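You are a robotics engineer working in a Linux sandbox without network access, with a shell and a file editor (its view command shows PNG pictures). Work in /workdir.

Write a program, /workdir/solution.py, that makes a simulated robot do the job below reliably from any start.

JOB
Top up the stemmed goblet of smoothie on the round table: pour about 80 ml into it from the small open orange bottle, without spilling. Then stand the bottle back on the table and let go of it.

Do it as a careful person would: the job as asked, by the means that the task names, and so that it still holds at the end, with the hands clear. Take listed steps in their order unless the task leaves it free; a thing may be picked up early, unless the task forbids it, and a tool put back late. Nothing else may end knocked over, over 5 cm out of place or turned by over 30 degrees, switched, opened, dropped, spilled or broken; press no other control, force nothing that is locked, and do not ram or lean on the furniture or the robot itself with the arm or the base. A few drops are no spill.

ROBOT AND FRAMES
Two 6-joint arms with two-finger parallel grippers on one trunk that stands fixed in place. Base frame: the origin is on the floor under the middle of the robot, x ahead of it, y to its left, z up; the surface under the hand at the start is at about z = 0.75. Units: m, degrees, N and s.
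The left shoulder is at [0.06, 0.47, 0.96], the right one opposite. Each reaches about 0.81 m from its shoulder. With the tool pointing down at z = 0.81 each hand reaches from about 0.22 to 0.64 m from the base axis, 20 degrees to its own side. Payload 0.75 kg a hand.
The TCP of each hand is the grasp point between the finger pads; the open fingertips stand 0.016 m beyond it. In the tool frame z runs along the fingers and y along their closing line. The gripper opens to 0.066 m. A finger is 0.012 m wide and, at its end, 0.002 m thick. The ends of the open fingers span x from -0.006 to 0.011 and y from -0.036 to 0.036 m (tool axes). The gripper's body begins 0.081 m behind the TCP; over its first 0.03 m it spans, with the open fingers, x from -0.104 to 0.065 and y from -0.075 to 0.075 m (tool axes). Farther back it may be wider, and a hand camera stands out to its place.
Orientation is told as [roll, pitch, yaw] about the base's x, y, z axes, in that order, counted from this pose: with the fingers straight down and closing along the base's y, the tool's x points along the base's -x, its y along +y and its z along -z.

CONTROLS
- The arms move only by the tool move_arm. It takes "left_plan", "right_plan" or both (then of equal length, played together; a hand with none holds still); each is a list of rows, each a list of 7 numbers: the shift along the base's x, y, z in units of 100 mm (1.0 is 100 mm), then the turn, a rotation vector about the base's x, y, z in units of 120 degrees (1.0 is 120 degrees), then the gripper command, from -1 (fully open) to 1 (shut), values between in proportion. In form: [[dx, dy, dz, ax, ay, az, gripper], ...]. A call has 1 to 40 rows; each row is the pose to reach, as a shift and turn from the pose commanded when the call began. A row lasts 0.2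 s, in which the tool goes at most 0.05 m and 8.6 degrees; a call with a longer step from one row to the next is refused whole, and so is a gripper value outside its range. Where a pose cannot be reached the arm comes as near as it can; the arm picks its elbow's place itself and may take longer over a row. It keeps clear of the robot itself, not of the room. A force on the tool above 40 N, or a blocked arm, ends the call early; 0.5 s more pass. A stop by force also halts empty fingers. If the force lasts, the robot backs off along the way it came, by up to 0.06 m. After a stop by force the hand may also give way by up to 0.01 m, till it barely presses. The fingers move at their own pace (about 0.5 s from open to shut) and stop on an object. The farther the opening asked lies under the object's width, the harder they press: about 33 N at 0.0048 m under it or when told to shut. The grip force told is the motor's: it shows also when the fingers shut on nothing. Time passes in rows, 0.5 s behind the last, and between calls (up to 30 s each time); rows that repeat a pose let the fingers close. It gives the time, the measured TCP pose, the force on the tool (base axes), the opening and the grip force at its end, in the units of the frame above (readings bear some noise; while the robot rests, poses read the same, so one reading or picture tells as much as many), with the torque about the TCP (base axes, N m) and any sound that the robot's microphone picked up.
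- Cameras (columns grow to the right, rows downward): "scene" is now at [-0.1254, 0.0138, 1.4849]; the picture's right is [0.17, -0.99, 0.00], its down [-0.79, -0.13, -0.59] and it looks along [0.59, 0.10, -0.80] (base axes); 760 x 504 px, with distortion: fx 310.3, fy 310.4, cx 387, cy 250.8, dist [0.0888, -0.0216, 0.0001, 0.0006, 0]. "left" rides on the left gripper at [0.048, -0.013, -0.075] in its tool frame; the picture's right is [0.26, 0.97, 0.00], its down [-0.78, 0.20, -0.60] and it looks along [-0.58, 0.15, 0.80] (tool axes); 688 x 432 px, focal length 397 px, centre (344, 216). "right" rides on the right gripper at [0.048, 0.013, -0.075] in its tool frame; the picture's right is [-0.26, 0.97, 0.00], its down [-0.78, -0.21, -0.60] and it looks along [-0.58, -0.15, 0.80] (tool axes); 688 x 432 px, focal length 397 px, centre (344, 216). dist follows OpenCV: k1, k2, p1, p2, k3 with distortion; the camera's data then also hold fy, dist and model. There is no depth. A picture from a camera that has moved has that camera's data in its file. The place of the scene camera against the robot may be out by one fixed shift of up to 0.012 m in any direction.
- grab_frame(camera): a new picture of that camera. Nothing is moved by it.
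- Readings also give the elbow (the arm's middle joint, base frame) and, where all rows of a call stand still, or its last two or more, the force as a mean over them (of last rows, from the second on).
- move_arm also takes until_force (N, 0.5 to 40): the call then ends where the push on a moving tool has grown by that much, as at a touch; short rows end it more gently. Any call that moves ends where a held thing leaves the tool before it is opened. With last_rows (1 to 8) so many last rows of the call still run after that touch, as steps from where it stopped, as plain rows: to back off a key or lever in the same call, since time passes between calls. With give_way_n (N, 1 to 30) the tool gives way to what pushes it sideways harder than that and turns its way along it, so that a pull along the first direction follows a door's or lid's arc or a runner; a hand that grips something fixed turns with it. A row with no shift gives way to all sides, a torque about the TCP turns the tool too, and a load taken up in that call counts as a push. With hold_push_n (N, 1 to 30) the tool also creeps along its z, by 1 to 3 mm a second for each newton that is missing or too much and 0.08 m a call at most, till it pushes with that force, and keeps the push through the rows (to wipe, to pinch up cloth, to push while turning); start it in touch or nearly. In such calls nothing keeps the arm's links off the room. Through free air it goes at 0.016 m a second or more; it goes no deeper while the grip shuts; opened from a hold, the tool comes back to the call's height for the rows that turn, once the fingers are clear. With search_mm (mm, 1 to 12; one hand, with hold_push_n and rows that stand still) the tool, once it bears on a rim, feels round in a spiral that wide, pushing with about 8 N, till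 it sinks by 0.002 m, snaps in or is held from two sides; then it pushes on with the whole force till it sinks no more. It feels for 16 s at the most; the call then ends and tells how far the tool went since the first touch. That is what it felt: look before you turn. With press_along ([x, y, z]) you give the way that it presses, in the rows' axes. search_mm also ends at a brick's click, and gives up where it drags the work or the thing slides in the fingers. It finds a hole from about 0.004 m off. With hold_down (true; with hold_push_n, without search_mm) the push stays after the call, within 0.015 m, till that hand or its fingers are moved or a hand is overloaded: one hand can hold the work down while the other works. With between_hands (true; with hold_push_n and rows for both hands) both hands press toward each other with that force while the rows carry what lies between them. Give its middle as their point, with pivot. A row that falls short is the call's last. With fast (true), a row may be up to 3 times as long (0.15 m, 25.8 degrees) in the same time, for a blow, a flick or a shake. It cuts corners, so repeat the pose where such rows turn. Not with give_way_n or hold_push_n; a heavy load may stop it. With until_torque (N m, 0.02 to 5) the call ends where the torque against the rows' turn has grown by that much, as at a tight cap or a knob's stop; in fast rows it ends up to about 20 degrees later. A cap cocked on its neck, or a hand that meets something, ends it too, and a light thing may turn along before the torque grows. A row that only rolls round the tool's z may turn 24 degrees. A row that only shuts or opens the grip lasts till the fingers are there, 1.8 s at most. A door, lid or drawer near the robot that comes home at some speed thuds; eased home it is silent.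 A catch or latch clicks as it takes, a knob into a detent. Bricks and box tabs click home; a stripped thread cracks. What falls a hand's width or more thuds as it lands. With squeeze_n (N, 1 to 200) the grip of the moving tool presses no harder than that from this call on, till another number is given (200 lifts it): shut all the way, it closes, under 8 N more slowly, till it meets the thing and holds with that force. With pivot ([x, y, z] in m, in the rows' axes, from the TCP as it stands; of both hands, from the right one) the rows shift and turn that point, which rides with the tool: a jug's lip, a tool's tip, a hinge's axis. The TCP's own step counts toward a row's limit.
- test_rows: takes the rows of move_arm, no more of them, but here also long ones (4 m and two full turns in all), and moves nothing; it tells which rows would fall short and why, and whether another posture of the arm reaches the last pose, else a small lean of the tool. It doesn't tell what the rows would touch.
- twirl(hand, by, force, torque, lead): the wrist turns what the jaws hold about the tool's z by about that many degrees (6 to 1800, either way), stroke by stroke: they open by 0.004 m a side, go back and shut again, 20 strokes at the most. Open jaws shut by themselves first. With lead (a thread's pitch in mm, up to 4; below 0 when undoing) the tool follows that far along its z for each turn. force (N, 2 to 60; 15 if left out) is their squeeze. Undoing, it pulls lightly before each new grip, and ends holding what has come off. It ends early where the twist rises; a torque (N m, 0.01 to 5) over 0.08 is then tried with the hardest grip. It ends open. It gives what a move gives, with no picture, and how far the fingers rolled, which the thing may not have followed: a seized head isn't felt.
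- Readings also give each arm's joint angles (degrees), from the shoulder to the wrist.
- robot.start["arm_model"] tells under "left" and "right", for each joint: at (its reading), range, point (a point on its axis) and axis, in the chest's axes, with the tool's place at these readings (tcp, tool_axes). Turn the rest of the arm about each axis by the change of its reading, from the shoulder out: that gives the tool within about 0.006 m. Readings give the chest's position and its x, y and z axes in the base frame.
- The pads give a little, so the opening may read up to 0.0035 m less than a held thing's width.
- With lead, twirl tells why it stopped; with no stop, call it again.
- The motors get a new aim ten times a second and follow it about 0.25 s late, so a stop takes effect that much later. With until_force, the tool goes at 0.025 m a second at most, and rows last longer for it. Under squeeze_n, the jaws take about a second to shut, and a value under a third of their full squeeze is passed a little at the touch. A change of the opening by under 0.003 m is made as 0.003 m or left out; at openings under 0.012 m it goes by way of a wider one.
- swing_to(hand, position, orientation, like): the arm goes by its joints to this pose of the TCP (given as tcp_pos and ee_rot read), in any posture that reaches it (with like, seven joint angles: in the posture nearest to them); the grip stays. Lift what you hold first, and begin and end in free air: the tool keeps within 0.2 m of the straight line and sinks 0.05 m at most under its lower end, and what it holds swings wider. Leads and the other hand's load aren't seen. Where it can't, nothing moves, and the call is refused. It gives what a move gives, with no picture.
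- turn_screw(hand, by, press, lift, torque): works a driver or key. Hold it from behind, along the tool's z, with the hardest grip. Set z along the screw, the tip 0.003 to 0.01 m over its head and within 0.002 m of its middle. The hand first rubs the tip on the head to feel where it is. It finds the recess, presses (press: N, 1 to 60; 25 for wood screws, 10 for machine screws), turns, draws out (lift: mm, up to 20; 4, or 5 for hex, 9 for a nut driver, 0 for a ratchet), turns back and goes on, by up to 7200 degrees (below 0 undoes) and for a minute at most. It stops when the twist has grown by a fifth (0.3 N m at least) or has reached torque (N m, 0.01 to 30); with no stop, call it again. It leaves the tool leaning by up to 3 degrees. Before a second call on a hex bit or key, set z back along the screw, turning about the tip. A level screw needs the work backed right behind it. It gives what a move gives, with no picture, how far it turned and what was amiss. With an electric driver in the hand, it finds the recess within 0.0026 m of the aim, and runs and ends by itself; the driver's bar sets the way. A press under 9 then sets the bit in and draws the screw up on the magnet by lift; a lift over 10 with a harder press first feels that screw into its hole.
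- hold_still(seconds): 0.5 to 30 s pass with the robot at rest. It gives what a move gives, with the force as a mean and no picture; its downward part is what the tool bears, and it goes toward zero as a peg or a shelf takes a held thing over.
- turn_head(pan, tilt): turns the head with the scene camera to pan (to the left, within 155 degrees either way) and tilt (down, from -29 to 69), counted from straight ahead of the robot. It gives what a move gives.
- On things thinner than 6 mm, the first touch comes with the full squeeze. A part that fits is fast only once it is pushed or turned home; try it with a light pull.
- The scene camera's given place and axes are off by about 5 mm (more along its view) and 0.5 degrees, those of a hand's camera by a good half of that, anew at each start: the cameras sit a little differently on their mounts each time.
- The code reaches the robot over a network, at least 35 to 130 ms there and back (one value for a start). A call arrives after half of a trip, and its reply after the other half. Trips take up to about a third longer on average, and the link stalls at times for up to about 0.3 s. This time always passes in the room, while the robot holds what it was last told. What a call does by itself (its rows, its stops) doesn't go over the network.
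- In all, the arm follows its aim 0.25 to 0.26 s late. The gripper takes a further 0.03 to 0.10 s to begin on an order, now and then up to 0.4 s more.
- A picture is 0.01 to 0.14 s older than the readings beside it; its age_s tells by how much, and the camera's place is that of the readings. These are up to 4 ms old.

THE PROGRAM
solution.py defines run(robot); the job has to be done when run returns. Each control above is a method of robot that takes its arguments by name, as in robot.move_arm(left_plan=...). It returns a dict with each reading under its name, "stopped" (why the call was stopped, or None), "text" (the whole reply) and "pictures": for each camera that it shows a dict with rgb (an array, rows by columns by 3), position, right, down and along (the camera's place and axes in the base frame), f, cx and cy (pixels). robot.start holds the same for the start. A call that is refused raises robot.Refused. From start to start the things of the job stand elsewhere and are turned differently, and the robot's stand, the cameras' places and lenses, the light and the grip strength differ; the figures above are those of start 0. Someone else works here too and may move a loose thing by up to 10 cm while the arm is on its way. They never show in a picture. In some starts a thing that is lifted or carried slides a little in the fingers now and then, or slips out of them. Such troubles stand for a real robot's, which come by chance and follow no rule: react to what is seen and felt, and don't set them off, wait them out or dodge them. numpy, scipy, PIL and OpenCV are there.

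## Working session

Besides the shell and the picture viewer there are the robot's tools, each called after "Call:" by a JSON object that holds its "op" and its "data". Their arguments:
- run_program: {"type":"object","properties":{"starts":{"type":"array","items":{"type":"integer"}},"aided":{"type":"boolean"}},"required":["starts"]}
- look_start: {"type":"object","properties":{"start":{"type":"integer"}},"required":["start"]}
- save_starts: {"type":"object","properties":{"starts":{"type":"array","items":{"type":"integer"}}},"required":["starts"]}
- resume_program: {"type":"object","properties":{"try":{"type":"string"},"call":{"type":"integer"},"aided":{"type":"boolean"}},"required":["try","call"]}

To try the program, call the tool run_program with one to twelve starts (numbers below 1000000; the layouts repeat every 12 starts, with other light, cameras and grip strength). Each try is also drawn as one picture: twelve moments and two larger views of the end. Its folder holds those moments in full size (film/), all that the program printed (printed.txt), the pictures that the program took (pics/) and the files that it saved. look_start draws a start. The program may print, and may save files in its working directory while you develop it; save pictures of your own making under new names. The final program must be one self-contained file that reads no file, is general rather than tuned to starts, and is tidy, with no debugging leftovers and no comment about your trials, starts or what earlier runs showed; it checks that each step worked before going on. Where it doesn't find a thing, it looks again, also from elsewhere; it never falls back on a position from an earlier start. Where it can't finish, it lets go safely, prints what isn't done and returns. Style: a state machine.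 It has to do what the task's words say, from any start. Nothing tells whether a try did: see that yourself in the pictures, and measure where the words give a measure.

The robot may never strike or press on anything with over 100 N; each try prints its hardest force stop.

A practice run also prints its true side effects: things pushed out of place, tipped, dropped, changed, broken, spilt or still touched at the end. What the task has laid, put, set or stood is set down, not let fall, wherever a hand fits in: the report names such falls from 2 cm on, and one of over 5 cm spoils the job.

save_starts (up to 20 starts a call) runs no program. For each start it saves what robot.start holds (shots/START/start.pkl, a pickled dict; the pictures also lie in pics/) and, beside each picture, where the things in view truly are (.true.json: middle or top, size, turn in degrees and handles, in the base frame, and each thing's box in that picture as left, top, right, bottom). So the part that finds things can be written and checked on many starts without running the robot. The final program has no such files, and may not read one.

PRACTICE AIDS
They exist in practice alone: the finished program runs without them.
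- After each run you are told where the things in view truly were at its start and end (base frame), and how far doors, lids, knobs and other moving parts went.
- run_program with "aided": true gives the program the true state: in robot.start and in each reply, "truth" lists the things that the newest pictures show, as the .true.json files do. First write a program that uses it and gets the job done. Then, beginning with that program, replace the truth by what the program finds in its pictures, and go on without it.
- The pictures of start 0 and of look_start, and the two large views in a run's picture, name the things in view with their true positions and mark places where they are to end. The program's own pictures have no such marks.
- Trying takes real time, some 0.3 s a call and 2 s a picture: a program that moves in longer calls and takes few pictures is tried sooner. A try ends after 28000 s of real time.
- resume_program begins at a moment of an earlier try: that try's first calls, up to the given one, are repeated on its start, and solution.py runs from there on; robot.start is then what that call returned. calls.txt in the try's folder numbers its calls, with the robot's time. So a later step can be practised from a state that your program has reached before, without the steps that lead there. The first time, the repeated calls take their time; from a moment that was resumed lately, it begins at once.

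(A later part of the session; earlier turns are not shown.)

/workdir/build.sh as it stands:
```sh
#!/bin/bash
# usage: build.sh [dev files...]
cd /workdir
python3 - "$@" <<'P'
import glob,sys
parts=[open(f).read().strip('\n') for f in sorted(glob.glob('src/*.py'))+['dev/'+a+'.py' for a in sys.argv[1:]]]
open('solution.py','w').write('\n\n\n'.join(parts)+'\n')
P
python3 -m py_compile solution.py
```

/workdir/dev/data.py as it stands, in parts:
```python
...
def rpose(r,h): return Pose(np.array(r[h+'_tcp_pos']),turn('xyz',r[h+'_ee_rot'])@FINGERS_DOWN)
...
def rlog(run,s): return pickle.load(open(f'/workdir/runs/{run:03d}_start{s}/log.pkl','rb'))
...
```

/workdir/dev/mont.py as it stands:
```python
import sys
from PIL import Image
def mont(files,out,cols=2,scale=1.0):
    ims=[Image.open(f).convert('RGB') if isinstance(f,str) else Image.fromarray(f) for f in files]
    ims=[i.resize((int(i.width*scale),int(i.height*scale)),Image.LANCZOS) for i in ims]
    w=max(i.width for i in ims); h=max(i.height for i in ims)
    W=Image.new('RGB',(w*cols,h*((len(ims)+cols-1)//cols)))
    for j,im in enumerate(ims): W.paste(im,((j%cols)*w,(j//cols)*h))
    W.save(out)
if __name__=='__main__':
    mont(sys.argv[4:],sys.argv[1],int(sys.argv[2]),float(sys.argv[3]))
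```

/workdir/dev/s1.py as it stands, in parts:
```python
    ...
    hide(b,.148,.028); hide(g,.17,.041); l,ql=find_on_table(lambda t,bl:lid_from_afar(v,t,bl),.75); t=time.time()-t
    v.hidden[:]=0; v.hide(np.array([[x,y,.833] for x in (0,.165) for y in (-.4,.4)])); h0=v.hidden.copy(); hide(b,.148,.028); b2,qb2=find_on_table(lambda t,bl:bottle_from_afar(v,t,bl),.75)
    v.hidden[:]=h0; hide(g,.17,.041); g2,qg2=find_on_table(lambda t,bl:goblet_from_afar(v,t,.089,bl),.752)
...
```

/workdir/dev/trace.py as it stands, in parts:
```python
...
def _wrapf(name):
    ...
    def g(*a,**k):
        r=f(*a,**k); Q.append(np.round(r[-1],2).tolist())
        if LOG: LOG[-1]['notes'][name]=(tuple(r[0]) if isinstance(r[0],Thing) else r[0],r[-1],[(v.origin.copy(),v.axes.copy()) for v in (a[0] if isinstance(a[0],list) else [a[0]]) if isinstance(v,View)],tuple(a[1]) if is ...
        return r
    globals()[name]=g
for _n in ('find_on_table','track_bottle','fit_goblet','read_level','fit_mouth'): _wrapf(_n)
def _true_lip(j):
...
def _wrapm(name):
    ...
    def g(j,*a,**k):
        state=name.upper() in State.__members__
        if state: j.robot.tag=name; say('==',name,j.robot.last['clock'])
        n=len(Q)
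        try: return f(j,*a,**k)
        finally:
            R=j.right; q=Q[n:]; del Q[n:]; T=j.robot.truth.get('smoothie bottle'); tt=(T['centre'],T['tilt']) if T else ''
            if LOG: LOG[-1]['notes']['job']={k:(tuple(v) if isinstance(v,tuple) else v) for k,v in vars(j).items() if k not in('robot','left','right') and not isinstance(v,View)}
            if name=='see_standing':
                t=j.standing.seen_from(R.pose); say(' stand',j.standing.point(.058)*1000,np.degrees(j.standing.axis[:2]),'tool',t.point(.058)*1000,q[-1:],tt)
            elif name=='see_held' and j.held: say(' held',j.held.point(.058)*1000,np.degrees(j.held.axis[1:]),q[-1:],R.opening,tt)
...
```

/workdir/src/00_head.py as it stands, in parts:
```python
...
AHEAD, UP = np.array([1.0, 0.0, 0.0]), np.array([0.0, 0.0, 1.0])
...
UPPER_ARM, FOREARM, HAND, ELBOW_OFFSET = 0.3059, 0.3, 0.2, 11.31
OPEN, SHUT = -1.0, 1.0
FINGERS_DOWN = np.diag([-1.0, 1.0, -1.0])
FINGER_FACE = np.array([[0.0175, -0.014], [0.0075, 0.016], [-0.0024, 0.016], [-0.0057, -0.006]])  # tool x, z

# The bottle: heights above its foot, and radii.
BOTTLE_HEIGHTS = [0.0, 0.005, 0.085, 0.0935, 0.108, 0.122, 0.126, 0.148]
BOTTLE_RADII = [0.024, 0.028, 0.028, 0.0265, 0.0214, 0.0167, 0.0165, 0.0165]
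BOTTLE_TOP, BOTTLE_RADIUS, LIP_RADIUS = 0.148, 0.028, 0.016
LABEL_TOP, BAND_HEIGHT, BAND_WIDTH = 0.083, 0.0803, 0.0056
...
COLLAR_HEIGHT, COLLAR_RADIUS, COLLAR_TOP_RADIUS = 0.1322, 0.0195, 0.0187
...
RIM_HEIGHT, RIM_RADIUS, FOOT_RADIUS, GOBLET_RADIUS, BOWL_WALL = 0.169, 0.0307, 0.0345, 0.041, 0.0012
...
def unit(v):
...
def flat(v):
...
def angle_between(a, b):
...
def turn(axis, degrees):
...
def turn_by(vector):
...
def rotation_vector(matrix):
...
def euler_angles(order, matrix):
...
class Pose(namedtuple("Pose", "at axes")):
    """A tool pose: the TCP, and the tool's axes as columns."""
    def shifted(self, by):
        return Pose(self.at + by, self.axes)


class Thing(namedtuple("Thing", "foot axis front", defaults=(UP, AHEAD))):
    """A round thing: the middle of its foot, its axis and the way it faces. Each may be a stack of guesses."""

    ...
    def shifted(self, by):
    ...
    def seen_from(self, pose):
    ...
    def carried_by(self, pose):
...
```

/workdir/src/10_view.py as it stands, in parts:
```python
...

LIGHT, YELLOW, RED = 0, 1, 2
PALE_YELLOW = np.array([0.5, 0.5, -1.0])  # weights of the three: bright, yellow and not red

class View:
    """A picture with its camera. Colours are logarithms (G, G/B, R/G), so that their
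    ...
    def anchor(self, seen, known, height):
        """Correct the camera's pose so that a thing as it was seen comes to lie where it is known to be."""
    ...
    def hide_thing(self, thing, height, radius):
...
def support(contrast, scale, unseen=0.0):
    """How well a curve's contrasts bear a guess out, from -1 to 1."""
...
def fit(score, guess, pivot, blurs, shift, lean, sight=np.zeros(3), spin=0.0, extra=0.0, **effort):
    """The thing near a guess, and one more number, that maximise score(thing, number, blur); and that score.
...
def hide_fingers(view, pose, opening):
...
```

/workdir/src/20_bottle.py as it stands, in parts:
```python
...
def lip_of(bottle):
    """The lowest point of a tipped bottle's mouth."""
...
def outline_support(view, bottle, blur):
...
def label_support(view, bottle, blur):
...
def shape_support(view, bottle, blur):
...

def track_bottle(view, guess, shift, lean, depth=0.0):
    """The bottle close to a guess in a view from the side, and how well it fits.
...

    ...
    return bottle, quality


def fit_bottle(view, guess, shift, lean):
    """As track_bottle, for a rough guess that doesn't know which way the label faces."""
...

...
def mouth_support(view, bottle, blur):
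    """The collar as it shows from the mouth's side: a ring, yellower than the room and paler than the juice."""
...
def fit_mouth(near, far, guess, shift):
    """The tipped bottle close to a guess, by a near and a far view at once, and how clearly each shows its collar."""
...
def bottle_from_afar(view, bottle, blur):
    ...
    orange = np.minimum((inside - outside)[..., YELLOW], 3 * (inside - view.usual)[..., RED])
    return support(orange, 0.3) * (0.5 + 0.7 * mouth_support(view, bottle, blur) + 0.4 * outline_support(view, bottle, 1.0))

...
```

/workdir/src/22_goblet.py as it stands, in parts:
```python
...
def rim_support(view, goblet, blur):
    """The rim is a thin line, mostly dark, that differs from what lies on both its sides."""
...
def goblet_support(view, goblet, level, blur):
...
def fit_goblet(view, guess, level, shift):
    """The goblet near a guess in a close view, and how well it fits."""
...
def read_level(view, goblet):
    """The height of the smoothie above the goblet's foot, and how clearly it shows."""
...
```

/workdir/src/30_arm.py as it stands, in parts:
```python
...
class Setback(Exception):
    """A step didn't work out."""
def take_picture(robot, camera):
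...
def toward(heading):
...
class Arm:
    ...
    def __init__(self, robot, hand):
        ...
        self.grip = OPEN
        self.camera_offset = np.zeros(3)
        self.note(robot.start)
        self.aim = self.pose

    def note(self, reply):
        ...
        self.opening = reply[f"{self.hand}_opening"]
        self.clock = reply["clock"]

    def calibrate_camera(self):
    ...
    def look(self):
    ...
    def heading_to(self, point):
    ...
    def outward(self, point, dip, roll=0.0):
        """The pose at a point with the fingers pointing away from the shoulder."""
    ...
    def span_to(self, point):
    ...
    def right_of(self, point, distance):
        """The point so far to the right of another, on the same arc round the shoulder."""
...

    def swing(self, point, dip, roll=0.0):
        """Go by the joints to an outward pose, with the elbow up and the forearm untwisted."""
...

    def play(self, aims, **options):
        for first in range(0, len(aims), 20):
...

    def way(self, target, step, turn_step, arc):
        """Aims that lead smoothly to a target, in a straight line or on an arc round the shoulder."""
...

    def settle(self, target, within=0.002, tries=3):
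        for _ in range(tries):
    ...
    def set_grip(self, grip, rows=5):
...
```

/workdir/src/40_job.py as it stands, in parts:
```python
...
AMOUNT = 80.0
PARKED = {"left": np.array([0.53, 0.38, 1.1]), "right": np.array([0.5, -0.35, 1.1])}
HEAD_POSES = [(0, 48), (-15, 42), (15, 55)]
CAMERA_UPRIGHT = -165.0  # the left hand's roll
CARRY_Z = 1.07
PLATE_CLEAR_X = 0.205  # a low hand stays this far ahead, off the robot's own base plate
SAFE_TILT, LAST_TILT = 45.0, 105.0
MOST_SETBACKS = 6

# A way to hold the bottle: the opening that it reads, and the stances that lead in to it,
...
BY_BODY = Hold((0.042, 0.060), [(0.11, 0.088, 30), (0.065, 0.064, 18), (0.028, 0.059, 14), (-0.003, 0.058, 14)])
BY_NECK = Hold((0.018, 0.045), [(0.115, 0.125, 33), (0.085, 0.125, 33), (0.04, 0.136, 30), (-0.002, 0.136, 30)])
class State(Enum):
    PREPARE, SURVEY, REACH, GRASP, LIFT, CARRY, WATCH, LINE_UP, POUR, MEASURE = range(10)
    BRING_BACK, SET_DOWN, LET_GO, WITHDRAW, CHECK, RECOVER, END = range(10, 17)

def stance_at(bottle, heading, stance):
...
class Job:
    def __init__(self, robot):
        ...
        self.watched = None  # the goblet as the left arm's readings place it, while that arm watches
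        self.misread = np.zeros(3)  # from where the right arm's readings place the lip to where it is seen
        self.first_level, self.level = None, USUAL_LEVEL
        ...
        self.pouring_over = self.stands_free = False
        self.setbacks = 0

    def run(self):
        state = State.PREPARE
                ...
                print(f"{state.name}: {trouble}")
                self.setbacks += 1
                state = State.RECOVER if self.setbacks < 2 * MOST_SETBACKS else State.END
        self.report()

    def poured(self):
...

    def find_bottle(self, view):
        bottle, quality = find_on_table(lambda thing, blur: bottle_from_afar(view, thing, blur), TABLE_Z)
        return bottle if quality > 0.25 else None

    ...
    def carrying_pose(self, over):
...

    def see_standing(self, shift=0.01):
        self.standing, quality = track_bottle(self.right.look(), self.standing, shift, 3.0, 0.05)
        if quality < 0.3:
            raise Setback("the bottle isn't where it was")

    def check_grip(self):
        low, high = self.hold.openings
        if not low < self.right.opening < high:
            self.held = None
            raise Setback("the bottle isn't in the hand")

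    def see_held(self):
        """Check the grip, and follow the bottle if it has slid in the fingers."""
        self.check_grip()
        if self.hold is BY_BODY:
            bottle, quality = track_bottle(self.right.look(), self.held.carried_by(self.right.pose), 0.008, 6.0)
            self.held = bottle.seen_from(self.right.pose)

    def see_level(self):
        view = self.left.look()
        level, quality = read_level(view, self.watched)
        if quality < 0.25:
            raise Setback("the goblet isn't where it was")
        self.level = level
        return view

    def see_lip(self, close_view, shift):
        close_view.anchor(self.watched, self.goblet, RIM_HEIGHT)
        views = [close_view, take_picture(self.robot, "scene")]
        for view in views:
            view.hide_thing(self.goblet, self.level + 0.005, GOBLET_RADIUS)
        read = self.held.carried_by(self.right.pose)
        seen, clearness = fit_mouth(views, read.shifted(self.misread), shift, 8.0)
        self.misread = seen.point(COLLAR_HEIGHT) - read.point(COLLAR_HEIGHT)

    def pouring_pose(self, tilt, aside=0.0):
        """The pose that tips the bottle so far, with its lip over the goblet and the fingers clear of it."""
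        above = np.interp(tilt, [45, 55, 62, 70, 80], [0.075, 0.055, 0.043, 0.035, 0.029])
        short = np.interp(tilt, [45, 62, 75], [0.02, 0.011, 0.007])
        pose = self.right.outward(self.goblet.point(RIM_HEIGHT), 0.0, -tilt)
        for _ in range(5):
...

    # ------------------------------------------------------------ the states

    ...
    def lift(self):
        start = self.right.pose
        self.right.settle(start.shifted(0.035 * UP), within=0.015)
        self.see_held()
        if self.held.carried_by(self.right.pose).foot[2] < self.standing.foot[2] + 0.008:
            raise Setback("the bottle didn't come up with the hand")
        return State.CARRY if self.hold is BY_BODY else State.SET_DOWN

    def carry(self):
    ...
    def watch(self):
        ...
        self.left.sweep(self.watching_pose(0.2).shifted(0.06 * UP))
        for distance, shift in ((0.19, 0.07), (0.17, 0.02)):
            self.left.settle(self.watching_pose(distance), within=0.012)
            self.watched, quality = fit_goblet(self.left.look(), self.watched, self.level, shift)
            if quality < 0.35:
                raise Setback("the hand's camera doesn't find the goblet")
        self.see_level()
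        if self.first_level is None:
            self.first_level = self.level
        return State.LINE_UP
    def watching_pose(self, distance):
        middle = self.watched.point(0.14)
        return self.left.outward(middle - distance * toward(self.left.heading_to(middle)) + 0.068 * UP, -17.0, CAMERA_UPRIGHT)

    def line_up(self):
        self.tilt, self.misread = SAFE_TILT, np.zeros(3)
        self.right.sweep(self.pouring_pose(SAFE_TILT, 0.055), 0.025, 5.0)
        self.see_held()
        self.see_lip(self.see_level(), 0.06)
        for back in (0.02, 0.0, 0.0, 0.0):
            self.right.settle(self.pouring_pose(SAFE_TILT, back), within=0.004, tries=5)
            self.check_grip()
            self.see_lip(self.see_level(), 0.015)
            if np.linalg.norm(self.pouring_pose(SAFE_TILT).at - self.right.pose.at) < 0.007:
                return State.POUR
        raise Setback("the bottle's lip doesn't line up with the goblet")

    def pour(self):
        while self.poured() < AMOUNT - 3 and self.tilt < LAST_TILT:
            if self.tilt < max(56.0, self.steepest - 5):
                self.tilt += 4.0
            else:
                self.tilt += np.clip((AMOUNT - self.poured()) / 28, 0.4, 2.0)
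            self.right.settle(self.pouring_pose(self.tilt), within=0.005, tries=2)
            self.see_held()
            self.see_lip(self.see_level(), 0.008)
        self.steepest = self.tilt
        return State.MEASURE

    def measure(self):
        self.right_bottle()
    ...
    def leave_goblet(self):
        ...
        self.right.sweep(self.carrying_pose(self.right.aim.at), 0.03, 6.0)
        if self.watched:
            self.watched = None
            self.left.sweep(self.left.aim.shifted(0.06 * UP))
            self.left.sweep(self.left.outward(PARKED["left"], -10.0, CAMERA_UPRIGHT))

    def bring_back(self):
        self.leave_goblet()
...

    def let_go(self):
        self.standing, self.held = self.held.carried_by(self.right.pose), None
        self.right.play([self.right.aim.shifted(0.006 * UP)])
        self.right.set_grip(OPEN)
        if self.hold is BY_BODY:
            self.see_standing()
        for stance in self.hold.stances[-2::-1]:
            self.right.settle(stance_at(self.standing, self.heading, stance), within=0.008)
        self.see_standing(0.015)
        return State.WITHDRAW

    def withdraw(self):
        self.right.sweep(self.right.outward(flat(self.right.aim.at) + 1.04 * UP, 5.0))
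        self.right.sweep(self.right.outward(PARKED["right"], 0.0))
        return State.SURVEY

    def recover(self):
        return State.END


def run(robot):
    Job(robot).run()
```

```bash
cd /workdir/dev && cat > g3.py <<'E'
from data import *
for run,s in [(13,0)]+[(14,s) for s in (1,2,3,4,6,7,8,9,11,20)]:
    L=rlog(run,s); o=[]
    for e in L:
        if 'read_level' in e['notes']:
            lv,q,cams,g=e['notes']['read_level']; g=Thing(*g); v=View(e['pic']); v.origin,v.axes=cams[0]; hide_fingers(v,rpose(e['r'],'left'),.066)
            t=unit(flat(g.foot-v.origin)); r=np.cross(UP,t)
            o.append([q]+[goblet_support(v,g.shifted(d),read_level(v,g.shifted(d))[0],1.2) for d in (0*t,.003*r,.01*r,.01*t,-.01*t,.03*t)]+[rim_support(v,g.shifted(d),1.2) for d in (0*t,.003*r,.01*r,.01*t,-.01*t,.03*t)])
    o=np.array(o)*100; print('%2d'%s,'first',o[0,[0,1,7]].round(),'min',o.min(0)[[0,1,7]].round(),'max off',o.max(0)[2:7].round(),o.max(0)[8:].round())
E
python3 g3.py; python3 s1.py
```

```text
 0 first [47. 52. 50.] min [45. 47. 28.] max off [48. 30. 43. 38. 37.] [53. 27. 39. 21. 28.]
 1 first [43. 51. 42.] min [38. 45. 26.] max off [43. 26. 34. 33. 32.] [32. 19. 14.  9. 23.]
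 2 first [47. 54. 46.] min [43. 51. 35.] max off [49. 30. 39. 39. 35.] [42. 23. 29. 22. 18.]
 3 first [49. 54. 53.] min [45. 51. 38.] max off [46. 30. 42. 41. 37.] [38. 30. 29. 29. 22.]
 4 first [46. 51. 46.] min [43. 50. 45.] max off [42. 26. 37. 34. 32.] [38. 24. 24. 14. 18.]
 6 first [41. 53. 53.] min [41. 50. 41.] max off [44. 27. 37. 33. 32.] [43. 27. 25. 10. 19.]
 7 first [39. 49. 43.] min [39. 47. 37.] max off [43. 28. 34. 33. 34.] [34. 29. 18. 16. 19.]
 8 first [39. 49. 41.] min [39. 45. 24.] max off [39. 26. 36. 34. 29.] [27. 20. 16. 16. 11.]
 9 first [40. 52. 53.] min [40. 51. 43.] max off [42. 30. 37. 32. 34.] [43. 31. 17. 13. 17.]
11 first [47. 52. 44.] min [42. 48. 23.] max off [44. 30. 38. 36. 34.] [33. 22. 23. 19. 21.]
20 first [42. 52. 47.] min [42. 45. 26.] max off [50. 30. 38. 39. 35.] [41. 34. 25. 29. 19.]
0 [2. 7.] 0.76 [-1.  8.] 0.50 [-1.  3.] 0.53 second 0.31 0.34 1.3s
1 [ 6. -9.] 0.79 [ 13. -12.] 0.51 [  0. -13.] 0.55 second 0.28 0.32 1.5s
2 [0. 6.] 0.88 [ 0. 10.] 0.56 [-5.  2.] 0.60 second 0.35 0.31 1.5s
3 [-3.  1.] 0.71 [-2.  2.] 0.51 [-12.   1.] 0.57 second 0.37 0.32 2.2s
4 [-7.  3.] 0.76 [-16.   7.] 0.49 [-13.  -4.] 0.57 second 0.32 0.31 1.3s
5 [-11.   4.] 0.79 [-17.   4.] 0.52 [-13.   0.] 0.65 second 0.35 0.32 1.2s
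6 [-6.  4.] 0.76 [-12.   6.] 0.57 [-13.  -3.] 0.60 second 0.31 0.32 1.5s
7 [-6. -1.] 0.82 [-9. -1.] 0.52 [-4. -5.] 0.64 second 0.35 0.29 1.2s
8 [2. 1.] 0.61 [ 0. -2.] 0.56 [-1. -4.] 0.45 second 0.30 0.35 1.1s
9 [-14.   5.] 0.77 [-19.   5.] 0.54 [-17.   1.] 0.64 second 0.33 0.31 1.6s
10 [-8. 11.] 0.67 [-7. 12.] 0.55 [-18.   4.] 0.41 second 0.26 0.34 1.6s
11 [-9. -3.] 0.82 [-13.  -1.] 0.59 [-17.  -8.] 0.64 second 0.38 0.31 1.3s
12 [-3. -3.] 0.81 [-5. -1.] 0.54 [-7. -7.] 0.59 second 0.34 0.35 1.3s
13 [-10. -13.] 0.62 [-20. -12.] 0.56 [-16. -21.] 0.50 second 0.29 0.32 1.3s
14 [12.  0.] 0.86 [11.  1.] 0.54 [13. -2.] 0.64 second 0.34 0.28 1.1s
15 [ 1. -7.] 0.78 [-2. -9.] 0.45 [-2. -8.] 0.62 second 0.41 0.29 1.4s
16 [-5.  7.] 0.77 [-18.  12.] 0.54 [-8.  3.] 0.59 second 0.32 0.32 1.6s
17 [-2.  5.] 0.80 [-1.  7.] 0.56 [-11.   3.] 0.62 second 0.33 0.30 1.4s
18 [3. 2.] 0.82 [0. 1.] 0.55 [ 1. -2.] 0.58 second 0.37 0.31 1.4s
19 [-11.  -1.] 0.84 [-12.  -4.] 0.57 [-6. -6.] 0.65 second 0.37 0.30 1.4s
20 [-17.  -4.] 0.46 [-27.   0.] 0.52 [-25. -11.] 0.55 second 0.32 0.35 1.4s
21 [-17.  -3.] 0.79 [-26.  -5.] 0.57 [-21. -10.] 0.59 second 0.31 0.33 1.3s
22 [-1. -2.] 0.78 [ 5. -3.] 0.52 [-6. -5.] 0.58 second 0.30 0.33 1.3s
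23 [7. 3.] 0.80 [7. 1.] 0.53 [3. 0.] 0.64 second 0.35 0.31 1.6s
```

```bash
cd /workdir && cp -r src dev/src_v2 && python3 - <<'E'
def edit(path,*pairs):
    s=open(path).read()
    for a,b in pairs:
        if isinstance(a,tuple):
            i=s.index(a[0]); j=s.index(a[1],i); s=s[:i]+b+s[j:]
        else:
            assert s.count(a)==1,(a,s.count(a)); s=s.replace(a,b)
    open(path,'w').write(s)
open('dev/ed.py','w').write('''def edit(path,*pairs):
    s=open(path).read()
    for a,b in pairs:
        if isinstance(a,tuple):
            i=s.index(a[0]); j=s.index(a[1],i); s=s[:i]+b+s[j:]
        else:
            assert s.count(a)==1,(a,s.count(a)); s=s.replace(a,b)
    open(path,'w').write(s)
''')
edit('src/00_head.py',
("OPEN, SHUT = -1.0, 1.0\n","FRICTION = np.array([1.15, 0.35])  # the angles by which the shoulder and the elbow trail their aims\nOPEN, SHUT = -1.0, 1.0\n"),
("  # tool x, z\n","""  # tool x, z
HAND_CORNERS = np.array([[x, side * y, z] for side in (1, -1) for x, y, z in (
    (-0.008, 0.033, -0.006), (-0.028, 0.047, -0.045), (-0.03, 0.075, -0.081), (-0.104, 0.03, -0.081))])
"""),
("""        return Pose(self.at + by, self.axes)
""","""        return Pose(self.at + by, self.axes)

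    def turned(self, rotation, pivot):
        return Pose(pivot + rotation @ (self.at - pivot), rotation @ self.axes)
"""))
edit('src/10_view.py',
("LIGHT, YELLOW, RED = 0, 1, 2\nPALE_YELLOW = np.array([0.5, 0.5, -1.0])  # weights of the three: bright, yellow and not red",
 "YELLOW, RED = 1, 2  # colour channels; channel 0 is the brightness\nPALE_YELLOW = np.array([0.5, 0.5, -1.0])  # weights of the channels: bright, yellow and not red"))
edit('src/20_bottle.py',
(("def track_bottle","def fit_bottle"),'''def bottle_support(view, bottle, blur):
    return (shape_support(view, bottle, blur) + label_support(view, bottle, blur)) / 2


def track_bottle(view, guess, shift, lean, depth):
    """The bottle close to a guess in a view from the side, and how well it fits.
    Its distance may be off by the share depth."""
    bottle, _, quality = fit(lambda tried, _, blur: bottle_support(view, tried, blur), guess, LABEL_TOP,
                             (4.0, 2.0, 1.0), shift, lean, depth * (guess.point(LABEL_TOP) - view.origin), spin=20.0)
    return bottle, quality


def track_held(view, pose, guess):
    """The bottle between the fingers, in the tool's frame, however it has slid; and how well it fits."""
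    view.origin, view.axes = (view.origin - pose.at) @ pose.axes, view.axes @ pose.axes

    def score(bottle, _, blur):
        return bottle_support(view, bottle, blur) - 3 * bottle.axis[:, 0, 1] ** 2

    bottle, _, quality = fit(score, guess, 0.06, (4.0, 2.0, 1.0), [0.03, 0.003, 0.012], 15.0, spin=25.0, groups=6)
    return bottle, quality


'''),
("    return support(orange, 0.3) * (0.5 + 0.7 * mouth_support(view, bottle, blur) + 0.4 * outline_support(view, bottle, 1.0))",
 "    return support(orange, 0.3) * (0.3 + mouth_support(view, bottle, blur) + 0.4 * outline_support(view, bottle, 1.0))"))
edit('src/30_arm.py',
("""        self.camera_offset = np.zeros(3)
        self.note""","""        self.camera_offset = np.zeros(3)
        self.droop = np.zeros(2)  # the part of the shoulder's and the elbow's lag that comes from weight
        self.note"""),
("""        self.clock = reply["clock"]
""","""        self.elbow = np.array(reply[f"{self.hand}_elbow"])
"""),
(("    def swing(","    def play("),'''    def bends(self, pose):
        """The shoulder's and the elbow's angles for a pose, with the elbow up."""
        wrist = pose.at - HAND * pose.axes[:, 2] - self.shoulder
        span = np.linalg.norm(wrist)
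        upper, fore = (np.degrees(np.arccos(min((a * a + span * span - b * b) / (2 * a * span), 1)))
                       for a, b in ((UPPER_ARM, FOREARM), (FOREARM, UPPER_ARM)))
        return np.array([angle_between(wrist, UP) - upper - ELBOW_OFFSET, upper + fore + ELBOW_OFFSET])

    def lag(self):
        return self.bends(self.aim) - self.bends(self.pose)

    def swing(self, point, dip, roll=0.0):
        """Go by the joints to an outward pose, with the elbow up and the forearm untwisted."""
        target = self.outward(point, dip, roll)
        shoulder, elbow = self.bends(target)
        side = 1 if self.hand == "right" else -1
        joints = [side * self.heading_to(point), shoulder, 0, elbow, 0, 90 - shoulder - elbow + dip, side * roll]
        reply = self.robot.swing_to(hand=self.hand, position=target.at.tolist(), like=[float(q) for q in joints],
                                    orientation=euler_angles("xyz", target.axes @ FINGERS_DOWN).tolist())
        self.arrive(reply, target)

    def arrive(self, reply, aim):
        before = self.bends(self.pose)
        self.note(reply)
        trouble = reply["stopped"] or next((key for key in reply if "out of reach" in key), None)
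        self.aim = self.pose if trouble else aim
        if trouble:
            raise Setback(f"the {self.hand} arm didn't get there: {trouble}")
        moved = self.bends(self.pose) - before
        self.droop = np.where(np.abs(moved) > 0.3, self.lag() - np.sign(moved) * FRICTION, self.droop)

'''),
(("    def way(","    def settle("),'''    def way(self, start, end, step, turn_step, swing=0.0):
        """Aims that lead smoothly from one pose to another, on an arc that swings so far round the shoulder."""
        first, last = start.at - self.shoulder, turn("z", -swing) @ (end.at - self.shoulder)
        twist = rotation_vector(turn("z", -swing) @ end.axes @ start.axes.T)
        length = np.linalg.norm(last - first) + abs(np.radians(swing)) * np.linalg.norm([first, last], axis=1).max()
        count = int(1.6 * max(length / step, (np.linalg.norm(twist) + abs(swing)) / turn_step)) + 1
        shares = (1 - np.cos(np.pi * np.arange(1, count + 1) / count)) / 2
        return [Pose(start.at + share * (last - first), turn_by(share * twist) @ start.axes)
                .turned(turn("z", share * swing), self.shoulder) for share in shares]

    def sweep(self, target, step=0.045, turn_step=8.0):
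        swing = self.heading_to(target.at) - self.heading_to(self.aim.at)
        self.play(self.way(self.aim, target, step, turn_step, swing))

    def braced(self, target):
        """The aim at which the shoulder and the elbow are both about to move toward a target."""
        needed = self.bends(target) - self.bends(self.pose)
        ways = np.sign(needed) * (np.abs(needed) > 0.25)
        shoulder, elbow = ways * np.clip(ways * (self.droop - self.lag()) + FRICTION, 0, 2 * FRICTION)
        hinge = toward(self.heading_to(self.pose.at - HAND * self.pose.axes[:, 2]) + 90)
        return self.aim.turned(turn_by(elbow * hinge), self.elbow).turned(turn_by(shoulder * hinge), self.shoulder)

    def nudge(self, target, step=0.02, turn_step=5.0):
        """Move the aim by what the readings still lack of a target."""
        start = self.braced(target)
        end = Pose(start.at + target.at - self.pose.at, target.axes @ self.pose.axes.T @ start.axes)
        self.play([start] + self.way(start, end, step, turn_step))

'''))
edit('src/40_job.py',
("    BRING_BACK, SET_DOWN, LET_GO, WITHDRAW, CHECK, RECOVER, END = range(10, 17)","    BRING_BACK, SET_DOWN, LET_GO, BACK_OFF, WITHDRAW, RECOVER, END = range(10, 17)"),
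("""        self.misread = np.zeros(3)  # from""","""        self.clearness = 0.0  # how well the watched goblet fitted its picture at first
        self.misread = np.zeros(3)  # from"""),
("""        self.setbacks = 0

""","""        self.setbacks, self.failed = 0, None

"""),
("""                self.setbacks += 1
""","""                self.setbacks += 1
                self.failed = self.failed if state is State.RECOVER else state
"""),
("quality > 0.25 else None","quality > 0.36 else None"),
("""    def find_bottle(self, view):""",'''    def overviews(self):
        """Views of the table: from the head, and if those don't do, from the left hand."""
        for pan, tilt in HEAD_POSES:
            self.robot.turn_head(pan=pan, tilt=tilt)
            yield take_picture(self.robot, "scene")
        self.left.sweep(self.left.outward(LOOKOUT, 10.0, CAMERA_UPRIGHT))
        view = self.left.look()
        self.park_left()
        yield view

    def find_bottle(self, view):'''),
("HEAD_POSES = [(0, 48), (-15, 42), (15, 55)]\n","HEAD_POSES = [(0, 48), (25, 55), (-10, 45)]\nLOOKOUT = np.array([0.36, 0.1, 1.15])\n"),
(("    def see_standing","    # ------------------------------------------------------------ the states"),'''    def see_standing(self, shift=0.01):
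        self.standing, quality = track_bottle(self.right.look(), self.standing, shift, 3.0, 0.05)
        ahead = self.standing.seen_from(self.right.pose).point(0.06)[2]
        if quality < np.interp(ahead, [0.0, 0.03], [0.25, 0.32]):  # from close by, less of it shows
            raise Setback("the bottle isn't where it was")

    def gripping(self):
        low, high = self.hold.openings
        return low < self.right.opening < high

    def check_grip(self):
        if not self.gripping():
            raise Setback("the bottle isn't in the hand")

    def see_held(self):
        """Check the grip, and follow the bottle if it has slid in the fingers."""
        self.check_grip()
        if self.hold is BY_BODY:
            bottle, quality = track_held(self.right.look(), self.right.pose, self.held)
            if quality > 0.25 and np.linalg.norm(bottle.point(BOTTLE_TOP) - self.held.point(BOTTLE_TOP)) > 0.004:
                self.held = bottle

    def held_well(self):
        height = -self.held.foot @ self.held.axis
        return height < LABEL_TOP and self.held.point(height)[2] < 0.009 and abs(self.held.axis[2]) < 0.5

    def see_held_well(self):
        self.see_held()
        if not self.held_well():
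            raise Setback("the bottle has slid too far in the fingers")

    def see_level(self):
        view = self.left.look()
        level, quality = read_level(view, self.watched)
        if quality < 0.25 or goblet_support(view, self.watched, level, 1.2) < 0.77 * self.clearness:
            raise Setback("the goblet isn't where it was")
        self.level = level
        return view

    def see_lip(self, *shifts):
        """Read the level, and find the bottle's mouth against the goblet. Tells whether it showed clearly."""
        near, far = self.see_level(), take_picture(self.robot, "scene")
        near.anchor(self.watched, self.goblet, RIM_HEIGHT)
        for view in (near, far):
            view.hide_thing(self.goblet, self.level + 0.005, GOBLET_RADIUS)
        read = self.held.carried_by(self.right.pose)
        misread = self.misread
        for shift in shifts:
            seen, qualities = fit_mouth(near, far, read.shifted(misread), shift)
            misread = seen.point(COLLAR_HEIGHT) - read.point(COLLAR_HEIGHT)
        clear = qualities[0] > 0.17 and qualities[1] > 0.05
        if clear:
            self.misread = misread
        return clear

    def pouring_pose(self, tilt, aside=0.0):
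        """The pose that tips the bottle so far, with its lip over the goblet and the hand clear of it."""
        short = np.interp(tilt, [45, 57, 75], [0.025, 0.013, 0.007])
        rim = self.goblet.point(RIM_HEIGHT) - self.misread
        pose = self.right.outward(rim, 0.0, -tilt)
        for _ in range(5):
            bottle = self.held.carried_by(pose)
            point = pose.at + rim - short * unit(flat(bottle.axis)) - lip_of(bottle)
            dip = np.interp(self.right.span_to(point), [0.72, 0.78], [6.0, 1.0])  # the wrist mustn't straighten
            pose = self.right.outward(point, dip, -tilt)
        corners = pose.at + HAND_CORNERS @ pose.axes.T - rim
        lowest = np.interp(np.linalg.norm(flat(corners), axis=1), [0.04, 0.08, 0.12], [0.018, -0.07, -0.16])
        above = max(LIP_ABOVE, np.max(lowest - corners[:, 2]))
        return self.right.outward(self.right.right_of(point, aside) + above * UP, dip, -tilt)

    def right_bottle(self):
        """Tip the bottle back to where nothing flows."""
        if self.tilt > SAFE_TILT:
            self.tilt = SAFE_TILT
            self.right.nudge(self.pouring_pose(SAFE_TILT).shifted(0.015 * UP), turn_step=7.0)

    def park_left(self):
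        self.left.sweep(self.left.aim.shifted(max(1.02 - self.left.aim.at[2], 0) * UP))
        self.left.sweep(self.left.outward(PARKED["left"], -10.0, CAMERA_UPRIGHT))
        self.watched = None

'''),
("SAFE_TILT, LAST_TILT = 45.0, 105.0\n","SAFE_TILT, LAST_TILT = 45.0, 105.0\nLIP_ABOVE = 0.033  # the least height of the bottle's lip over the goblet's rim\n"),
("""        self.see_held()
        if self.held.carried_by(self.right.pose).foot[2] < self.standing.foot[2] + 0.008:
            raise Setback("the bottle didn't come up with the hand")
        return State.CARRY if self.hold is BY_BODY else State.SET_DOWN
""","""        if self.hold is BY_NECK:
            self.check_grip()
            return State.SET_DOWN
        self.see_held_well()
        return State.CARRY
"""),
("""        start = self.right.pose
        self.right.settle(start.shifted(0.035 * UP), within=0.015)
""","""        self.right.settle(self.right.pose.shifted(0.028 * UP), within=0.01)
"""),
("""        self.see_held()
        return State.WATCH""","""        self.see_held_well()
        return State.WATCH"""),
("""((0.19, 0.07), (0.17, 0.02))""","""((0.19, 0.07), (0.175, 0.02))"""),
("""            self.watched, quality = fit_goblet(self.left.look(), self.watched, self.level, shift)
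            if quality < 0.35:""","""            self.watched, self.clearness = fit_goblet(self.left.look(), self.watched, self.level, shift)
            if self.clearness < 0.35:"""),
("        if self.first_level is None:\n            self.first_level","        if not self.steepest:\n            self.first_level"),
("""        return self.left.outward(middle - distance * toward(self.left.heading_to(middle)) + 0.068 * UP, -17.0, CAMERA_UPRIGHT)""",
"""        return self.left.outward(middle - distance * toward(self.left.heading_to(middle)) + 0.068 * UP,
                                 -18.0, CAMERA_UPRIGHT)"""),
(("    def line_up","    def measure"),'''    def line_up(self):
        self.tilt, self.misread = SAFE_TILT, np.zeros(3)
        self.right.sweep(self.pouring_pose(SAFE_TILT, 0.085).shifted(0.025 * UP), 0.025, 5.0)
        for aside, shifts in ((0.085, (0.07, 0.015)), (0.035, (0.03, 0.015)), *[(0.0, (0.015,))] * 3):
            self.right.settle(self.pouring_pose(SAFE_TILT, aside), within=0.005 + aside / 10)
            self.see_held_well()
            if not self.see_lip(*shifts):
                raise Setback("the bottle's mouth isn't seen")
            if np.linalg.norm(self.pouring_pose(SAFE_TILT).at - self.right.pose.at) < 0.008:
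                return State.POUR
        raise Setback("the bottle's lip doesn't line up with the goblet")

    def pour(self):
        while self.poured() < AMOUNT - 3 and self.tilt < LAST_TILT:
            if self.tilt < max(56.0, self.steepest - 5):
                self.tilt += 4.0
            else:
                self.tilt += np.clip((AMOUNT - self.poured()) / 28, 0.4, 2.0)
            self.steepest = max(self.steepest, self.tilt)
            self.right.settle(self.pouring_pose(self.tilt), within=0.006, tries=2)
            self.see_held_well()
            if not (self.see_lip(0.008) or self.see_lip(0.03, 0.015)):
                raise Setback("the bottle's mouth isn't seen")
        return State.MEASURE

'''),
(("        if self.watched:\n","    def bring_back"),"""        if self.watched:
            self.park_left()

"""),
(("    def let_go","def run(robot)"),'''    def let_go(self):
        self.standing, self.held = self.held.carried_by(self.right.pose), None
        self.right.play([self.right.aim.shifted(0.006 * UP)])
        self.right.set_grip(OPEN)
        if self.hold is BY_BODY:
            self.see_standing()
        return State.BACK_OFF

    def back_off(self):
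        for stance in self.hold.stances[-2::-1]:
            target = stance_at(self.standing, self.heading, stance)
            if (self.right.pose.at - target.at) @ toward(self.heading) > 0.01:
                self.right.settle(target, within=0.008)
        return State.WITHDRAW

    def withdraw(self):
        self.right.sweep(self.carrying_pose(self.right.aim.at))
        self.right.sweep(self.right.outward(PARKED["right"], 0.0))
        return State.SURVEY

    def recover(self):
        """Get clear after a setback, and take the job up again from a state that is known."""
        self.pouring_over |= self.setbacks >= MOST_SETBACKS
        if self.failed in (State.PREPARE, State.SURVEY, State.WITHDRAW):
            return State.END if self.pouring_over else State.PREPARE
        if self.failed in (State.REACH, State.BACK_OFF):
            return State.WITHDRAW
        if self.failed in (State.GRASP, State.LET_GO):
            self.right.set_grip(OPEN)
            return State.BACK_OFF
        if self.failed in (State.LIFT, State.SET_DOWN):
            return State.SET_DOWN if self.gripping() else State.LET_GO
        self.leave_goblet()
        if self.gripping():
            return State.CARRY if self.held_well() and not self.pouring_over else State.BRING_BACK
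        print("The bottle has slipped out of the hand.")
        self.held = None
        self.right.set_grip(OPEN)
        return State.WITHDRAW


'''))
edit('dev/trace.py',("'track_bottle',","'track_bottle','track_held',"),("for v in (a[0] if isinstance(a[0],list) else [a[0]]) if isinstance(v,View)],tuple(a[1]) if isinstance(a[1],Thing) else None)","for v in a if isinstance(v,View)],next((tuple(x) for x in a if isinstance(x,Thing)),None))"))
E
./build.sh spy trace && cd dev && sed -i '/^    v.hide(np.array/d; s/v.hidden\[:\]=0; v.hide(np.array(\[\[x,y,.833\] for x in (0,.165) for y in (-.4,.4)\]));/v.hidden[:]=0;/' s1.py && python3 s1.py | awk '{print $1,$4,$5,$(NF-2)}' | tr '\n' ';'
```

```text
0 0.70 [-1. 0.21;1 -9.] 0.76 0.17;2 0.83 [ 0.24;3 0.64 [-2. 0.26;4 0.71 [-16. 0.22;5 0.74 [-17. 0.24;6 0.73 [-12. 0.20;7 0.76 [-9. 0.24;8 0.57 [ 0.20;9 0.73 [-19. 0.21;10 0.64 [-7. 0.16;11 0.75 [-13. 0.26;12 0.76 [-5. 0.23;13 -13.] 0.59 0.18;14 0.82 [11. 0.24;15 -7.] 0.71 0.29;16 0.72 [-18. 0.21;17 0.76 [-1. 0.22;18 0.78 [0. 0.24;19 0.79 [-12. 0.26;20 0.60 [-27. 0.21;21 0.74 [-26. 0.20;22 0.72 [ 0.19;23 0.74 [7. 0.24;
```

```bash
cd /workdir && sed -i 's/quality > 0.36 else None/quality > 0.4 else None/' src/40_job.py && ./build.sh spy trace
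```

```text
(no output)
```

Call:
{"op": "run_program", "data": {"starts": [5,8,9,3], "aided": true}}

```text
start 5: the program ran to its end; ended at 213 s after 177 calls; force stops 0; side effects: none; picture: runs/015_start5/film.png
truly, at the start (base frame, m): smoothie bottle middle [0.261, -0.064, 0.824], turned -139.0 degrees; goblet middle [0.516, -0.091, 0.837], turned 155.0 degrees; lid middle [0.28, 0.18, 0.757], turned -90.0 degrees
truly, at the end (base frame, m): smoothie bottle middle [0.293, -0.057, 0.824], turned -135.0 degrees; goblet middle [0.516, -0.091, 0.837], turned 155.0 degrees; placemat middle [0.651, 0.421, 0.752], its own corners [[0.415, 0.589, 0.753], [0.409, 0.273, 0.755], [0.872, 0.262, 0.756], [0.878, 0.577, 0.751]], 100% lying open
Poured about 76 ml.

start 8: the program crashed; ended at 319 s after 260 calls; force stops 2, the hardest at 40 N; side effects: none; picture: runs/015_start8/film.png
truly, at the start (base frame, m): smoothie bottle middle [0.217, 0.135, 0.824], turned -8.0 degrees; goblet middle [0.591, 0.029, 0.837], turned -74.0 degrees; lid middle [0.28, 0.28, 0.757], turned -90.0 degrees
truly, at the end (base frame, m): smoothie bottle middle [0.263, 0.142, 0.824], turned -10.0 degrees; goblet middle [0.591, 0.029, 0.837], turned -74.0 degrees; placemat middle [0.651, 0.52, 0.752], its own corners [[0.415, 0.689, 0.753], [0.409, 0.373, 0.755], [0.872, 0.361, 0.756], [0.878, 0.677, 0.751]], 100% lying open; lid middle [0.28, 0.28, 0.757], turned -90.0 degrees
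!! line_up move_arm stopped in row 4 (right hand): the force on the tool passed its limit at 40 N (the readings are from after the stop); the commanded pose is now the measured one []
LINE_UP: the right arm didn't get there: stopped in row 4 (right hand): the force on the tool passed its limit at 40 N (the readings are from after the stop); the commanded pose is now the measured one
!! line_up move_arm stopped in row 4 (right hand): the force on the tool passed its limit at 40 N (the readings are from after the stop); the commanded pose is now the measured one []
LINE_UP: the right arm didn't get there: stopped in row 4 (right hand): the force on the tool passed its limit at 40 N (the readings are from after the stop); the commanded pose is now the measured one
Poured about 78 ml.
Traceback (most recent call last):
  File "solution.py", line 1191, in run
    try: _run2(robot)
         ~~~~~^^^^^^^
  File "solution.py", line 1148, in run
    _pickle.dump(LOG, open('log.pkl', 'wb')); _pickle.dump(spy.calls, open('calls.pkl', 'wb'))
    ~~~~~~~~~~~~^^^^^^^^^^^^^^^^^^^^^^^^^^^^
_pickle.PicklingError: Can't pickle <enum 'State'>: import of module '<run_path>' failed

start 9: the program ran to its end; ended at 180 s after 153 calls; force stops 0; side effects: none; picture: runs/015_start9/film.png
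truly, at the start (base frame, m): smoothie bottle middle [0.412, -0.03, 0.824], turned 164.0 degrees; goblet middle [0.604, -0.041, 0.837], turned 12.0 degrees; lid middle [0.38, 0.18, 0.757], turned -90.0 degrees
truly, at the end (base frame, m): smoothie bottle middle [0.41, -0.032, 0.824], turned 169.0 degrees; goblet middle [0.604, -0.041, 0.837], turned 12.0 degrees; placemat middle [0.751, 0.42, 0.752], its own corners [[0.515, 0.589, 0.753], [0.509, 0.273, 0.755], [0.972, 0.261, 0.756], [0.978, 0.577, 0.751]], 100% lying open; lid middle [0.38, 0.18, 0.757], turned -90.0 degrees
Poured about 74 ml.

start 3: the program ran to its end; ended at 193 s after 168 calls; force stops 0; side effects: none; picture: runs/015_start3/film.png
truly, at the start (base frame, m): smoothie bottle middle [0.351, -0.075, 0.824], turned 43.0 degrees; goblet middle [0.654, -0.142, 0.837], turned 84.0 degrees; lid middle [0.28, 0.18, 0.757], turned -90.0 degrees
truly, at the end (base frame, m): smoothie bottle middle [0.348, -0.074, 0.824], turned 45.0 degrees; goblet middle [0.654, -0.142, 0.837], turned 84.0 degrees; placemat middle [0.651, 0.42, 0.752], its own corners [[0.415, 0.589, 0.753], [0.409, 0.273, 0.755], [0.872, 0.261, 0.756], [0.878, 0.577, 0.751]], 100% lying open; lid middle [0.28, 0.18, 0.757], turned -90.0 degrees
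Poured about 81 ml.
```

```bash
cd /workdir/dev && sed -i "s/if k not in('robot','left','right')/if k not in('robot','left','right','failed')/" trace.py && sed -n '/== lift 8/,/== measure/p' ../runs/015_start8/trace.txt | cut -c1-170 | head -70; grep -E " lip|measure" ../runs/015_start9/trace.txt | cut -c1-170
```

```text
 lip t 68.1 tilt 45.0 44.5 ml 0.9 seen [-52.3  11.9  39. ] true [-59.1   4.3  33.8] mis [ 55.6  10.5 -15.4] [[0.4, 0.31]]
 lip t 73.4 tilt 45.0 44.8 ml 0.9 seen [-58.6   3.3  53.6] true [-65.5  -4.5  49.8] mis [ 55.6   9.4 -16.6] [[0.39, 0.31]]
 lip t 77.6 tilt 45.0 44.7 ml 1.3 seen [-29.9  -2.   53.4] true [-35.6  -8.6  49.8] mis [ 54.8   8.5 -16.4] [[0.42, 0.32]]
 lip t 82.2 tilt 49.0 48.1 ml 0.9 seen [-23.6   2.6  48. ] true [-28.2  -3.2  45.1] mis [ 52.   11.  -16.3] [[0.43, 0.34]]
 lip t 85.4 tilt 53.0 52.3 ml 0.0 seen [-16.9   0.5  51.3] true [-22.1  -5.8  47.9] mis [ 52.5   9.9 -17.1] [[0.41, 0.28]]
 lip t 88.3 tilt 57.0 56.1 ml 0.4 seen [-14.5   1.6  44.2] true [-19.8  -4.6  41.1] mis [ 50.9  11.  -17.6] [[0.38, 0.32]]
 lip t 91.1 tilt 59.0 58.1 ml 0.9 seen [-13.4   1.3  40.4] true [-18.4  -6.   37.5] mis [ 50.2  11.6 -17.4] [[0.37, 0.32]]
 lip t 93.9 tilt 61.0 59.9 ml 1.3 seen [-11.4   0.6  40.6] true [-16.4  -6.9  36.9] mis [ 50.   11.3 -17. ] [[0.36, 0.33]]
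 lip t 96.7 tilt 63.0 62.1 ml 1.3 seen [-10.9  -0.1  34. ] true [-15.9  -7.4  30.3] mis [ 50.1  11.7 -17.8] [[0.31, 0.28]]
 lip t 99.8 tilt 65.0 63.9 ml 1.3 seen [-10.3  -0.3  31.4] true [-14.9  -7.6  27.7] mis [ 48.7  11.7 -17.6] [[0.31, 0.32]]
 lip t 103.7 tilt 67.0 66.1 ml 2.1 seen [-9.9 -0.4 33.7] true [-15.4  -7.2  30. ] mis [ 48.7  12.1 -16.7] [[0.3, 0.35]]
 lip t 106.5 tilt 69.0 68.5 ml 2.1 seen [-8.7  1.5 34.3] true [-13.4  -3.5  30.4] mis [ 46.5   6.5 -17.5] [[0.37, 0.33]]
 lip t 109.5 tilt 71.0 70.8 ml 1.7 seen [-7.1  0.3 34. ] true [-14.7  -5.1  30.7] mis [ 48.    6.8 -16.6] [[0.37, 0.35]]
 lip t 112.2 tilt 73.0 72.5 ml 18.8 seen [-9.8 -0.4 34.8] true [-16.1  -6.1  31.1] mis [ 46.9   7.4 -16.3] [[0.37, 0.32]]
 lip t 115.0 tilt 75.0 74.6 ml 34.4 seen [-8.2  0.4 33. ] true [-15.6  -4.8  29.5] mis [ 47.5   7.6 -17. ] [[0.46, 0.35]]
 lip t 117.7 tilt 76.6 76.4 ml 50.6 seen [-6.8  0.6 32.8] true [-13.7  -4.9  29.8] mis [ 46.8   7.3 -17.2] [[0.46, 0.31]]
 lip t 120.4 tilt 77.7 77.2 ml 64.1 seen [-8.9 -0.5 34. ] true [-14.3  -6.4  31.8] mis [ 44.9   7.6 -16.5] [[0.45, 0.34]]
 lip t 123.3 tilt 78.2 77.7 ml 67.6 seen [-5.9  0.2 34.6] true [-12.4  -6.1  32.5] mis [ 46.1   7.4 -17.4] [[0.45, 0.31]]
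 lip t 126.0 tilt 78.7 78.0 ml 73.9 seen [-5.4  0.4 35.8] true [-12.4  -5.8  33.5] mis [ 45.9   7.4 -17.5] [[0.5, 0.29]]
 lip t 128.9 tilt 79.1 78.6 ml 78.4 seen [-6.5  0.3 35.2] true [-13.3  -5.7  32.2] mis [ 45.9   7.7 -16.8] [[0.49, 0.32]]
== measure 128.9
```

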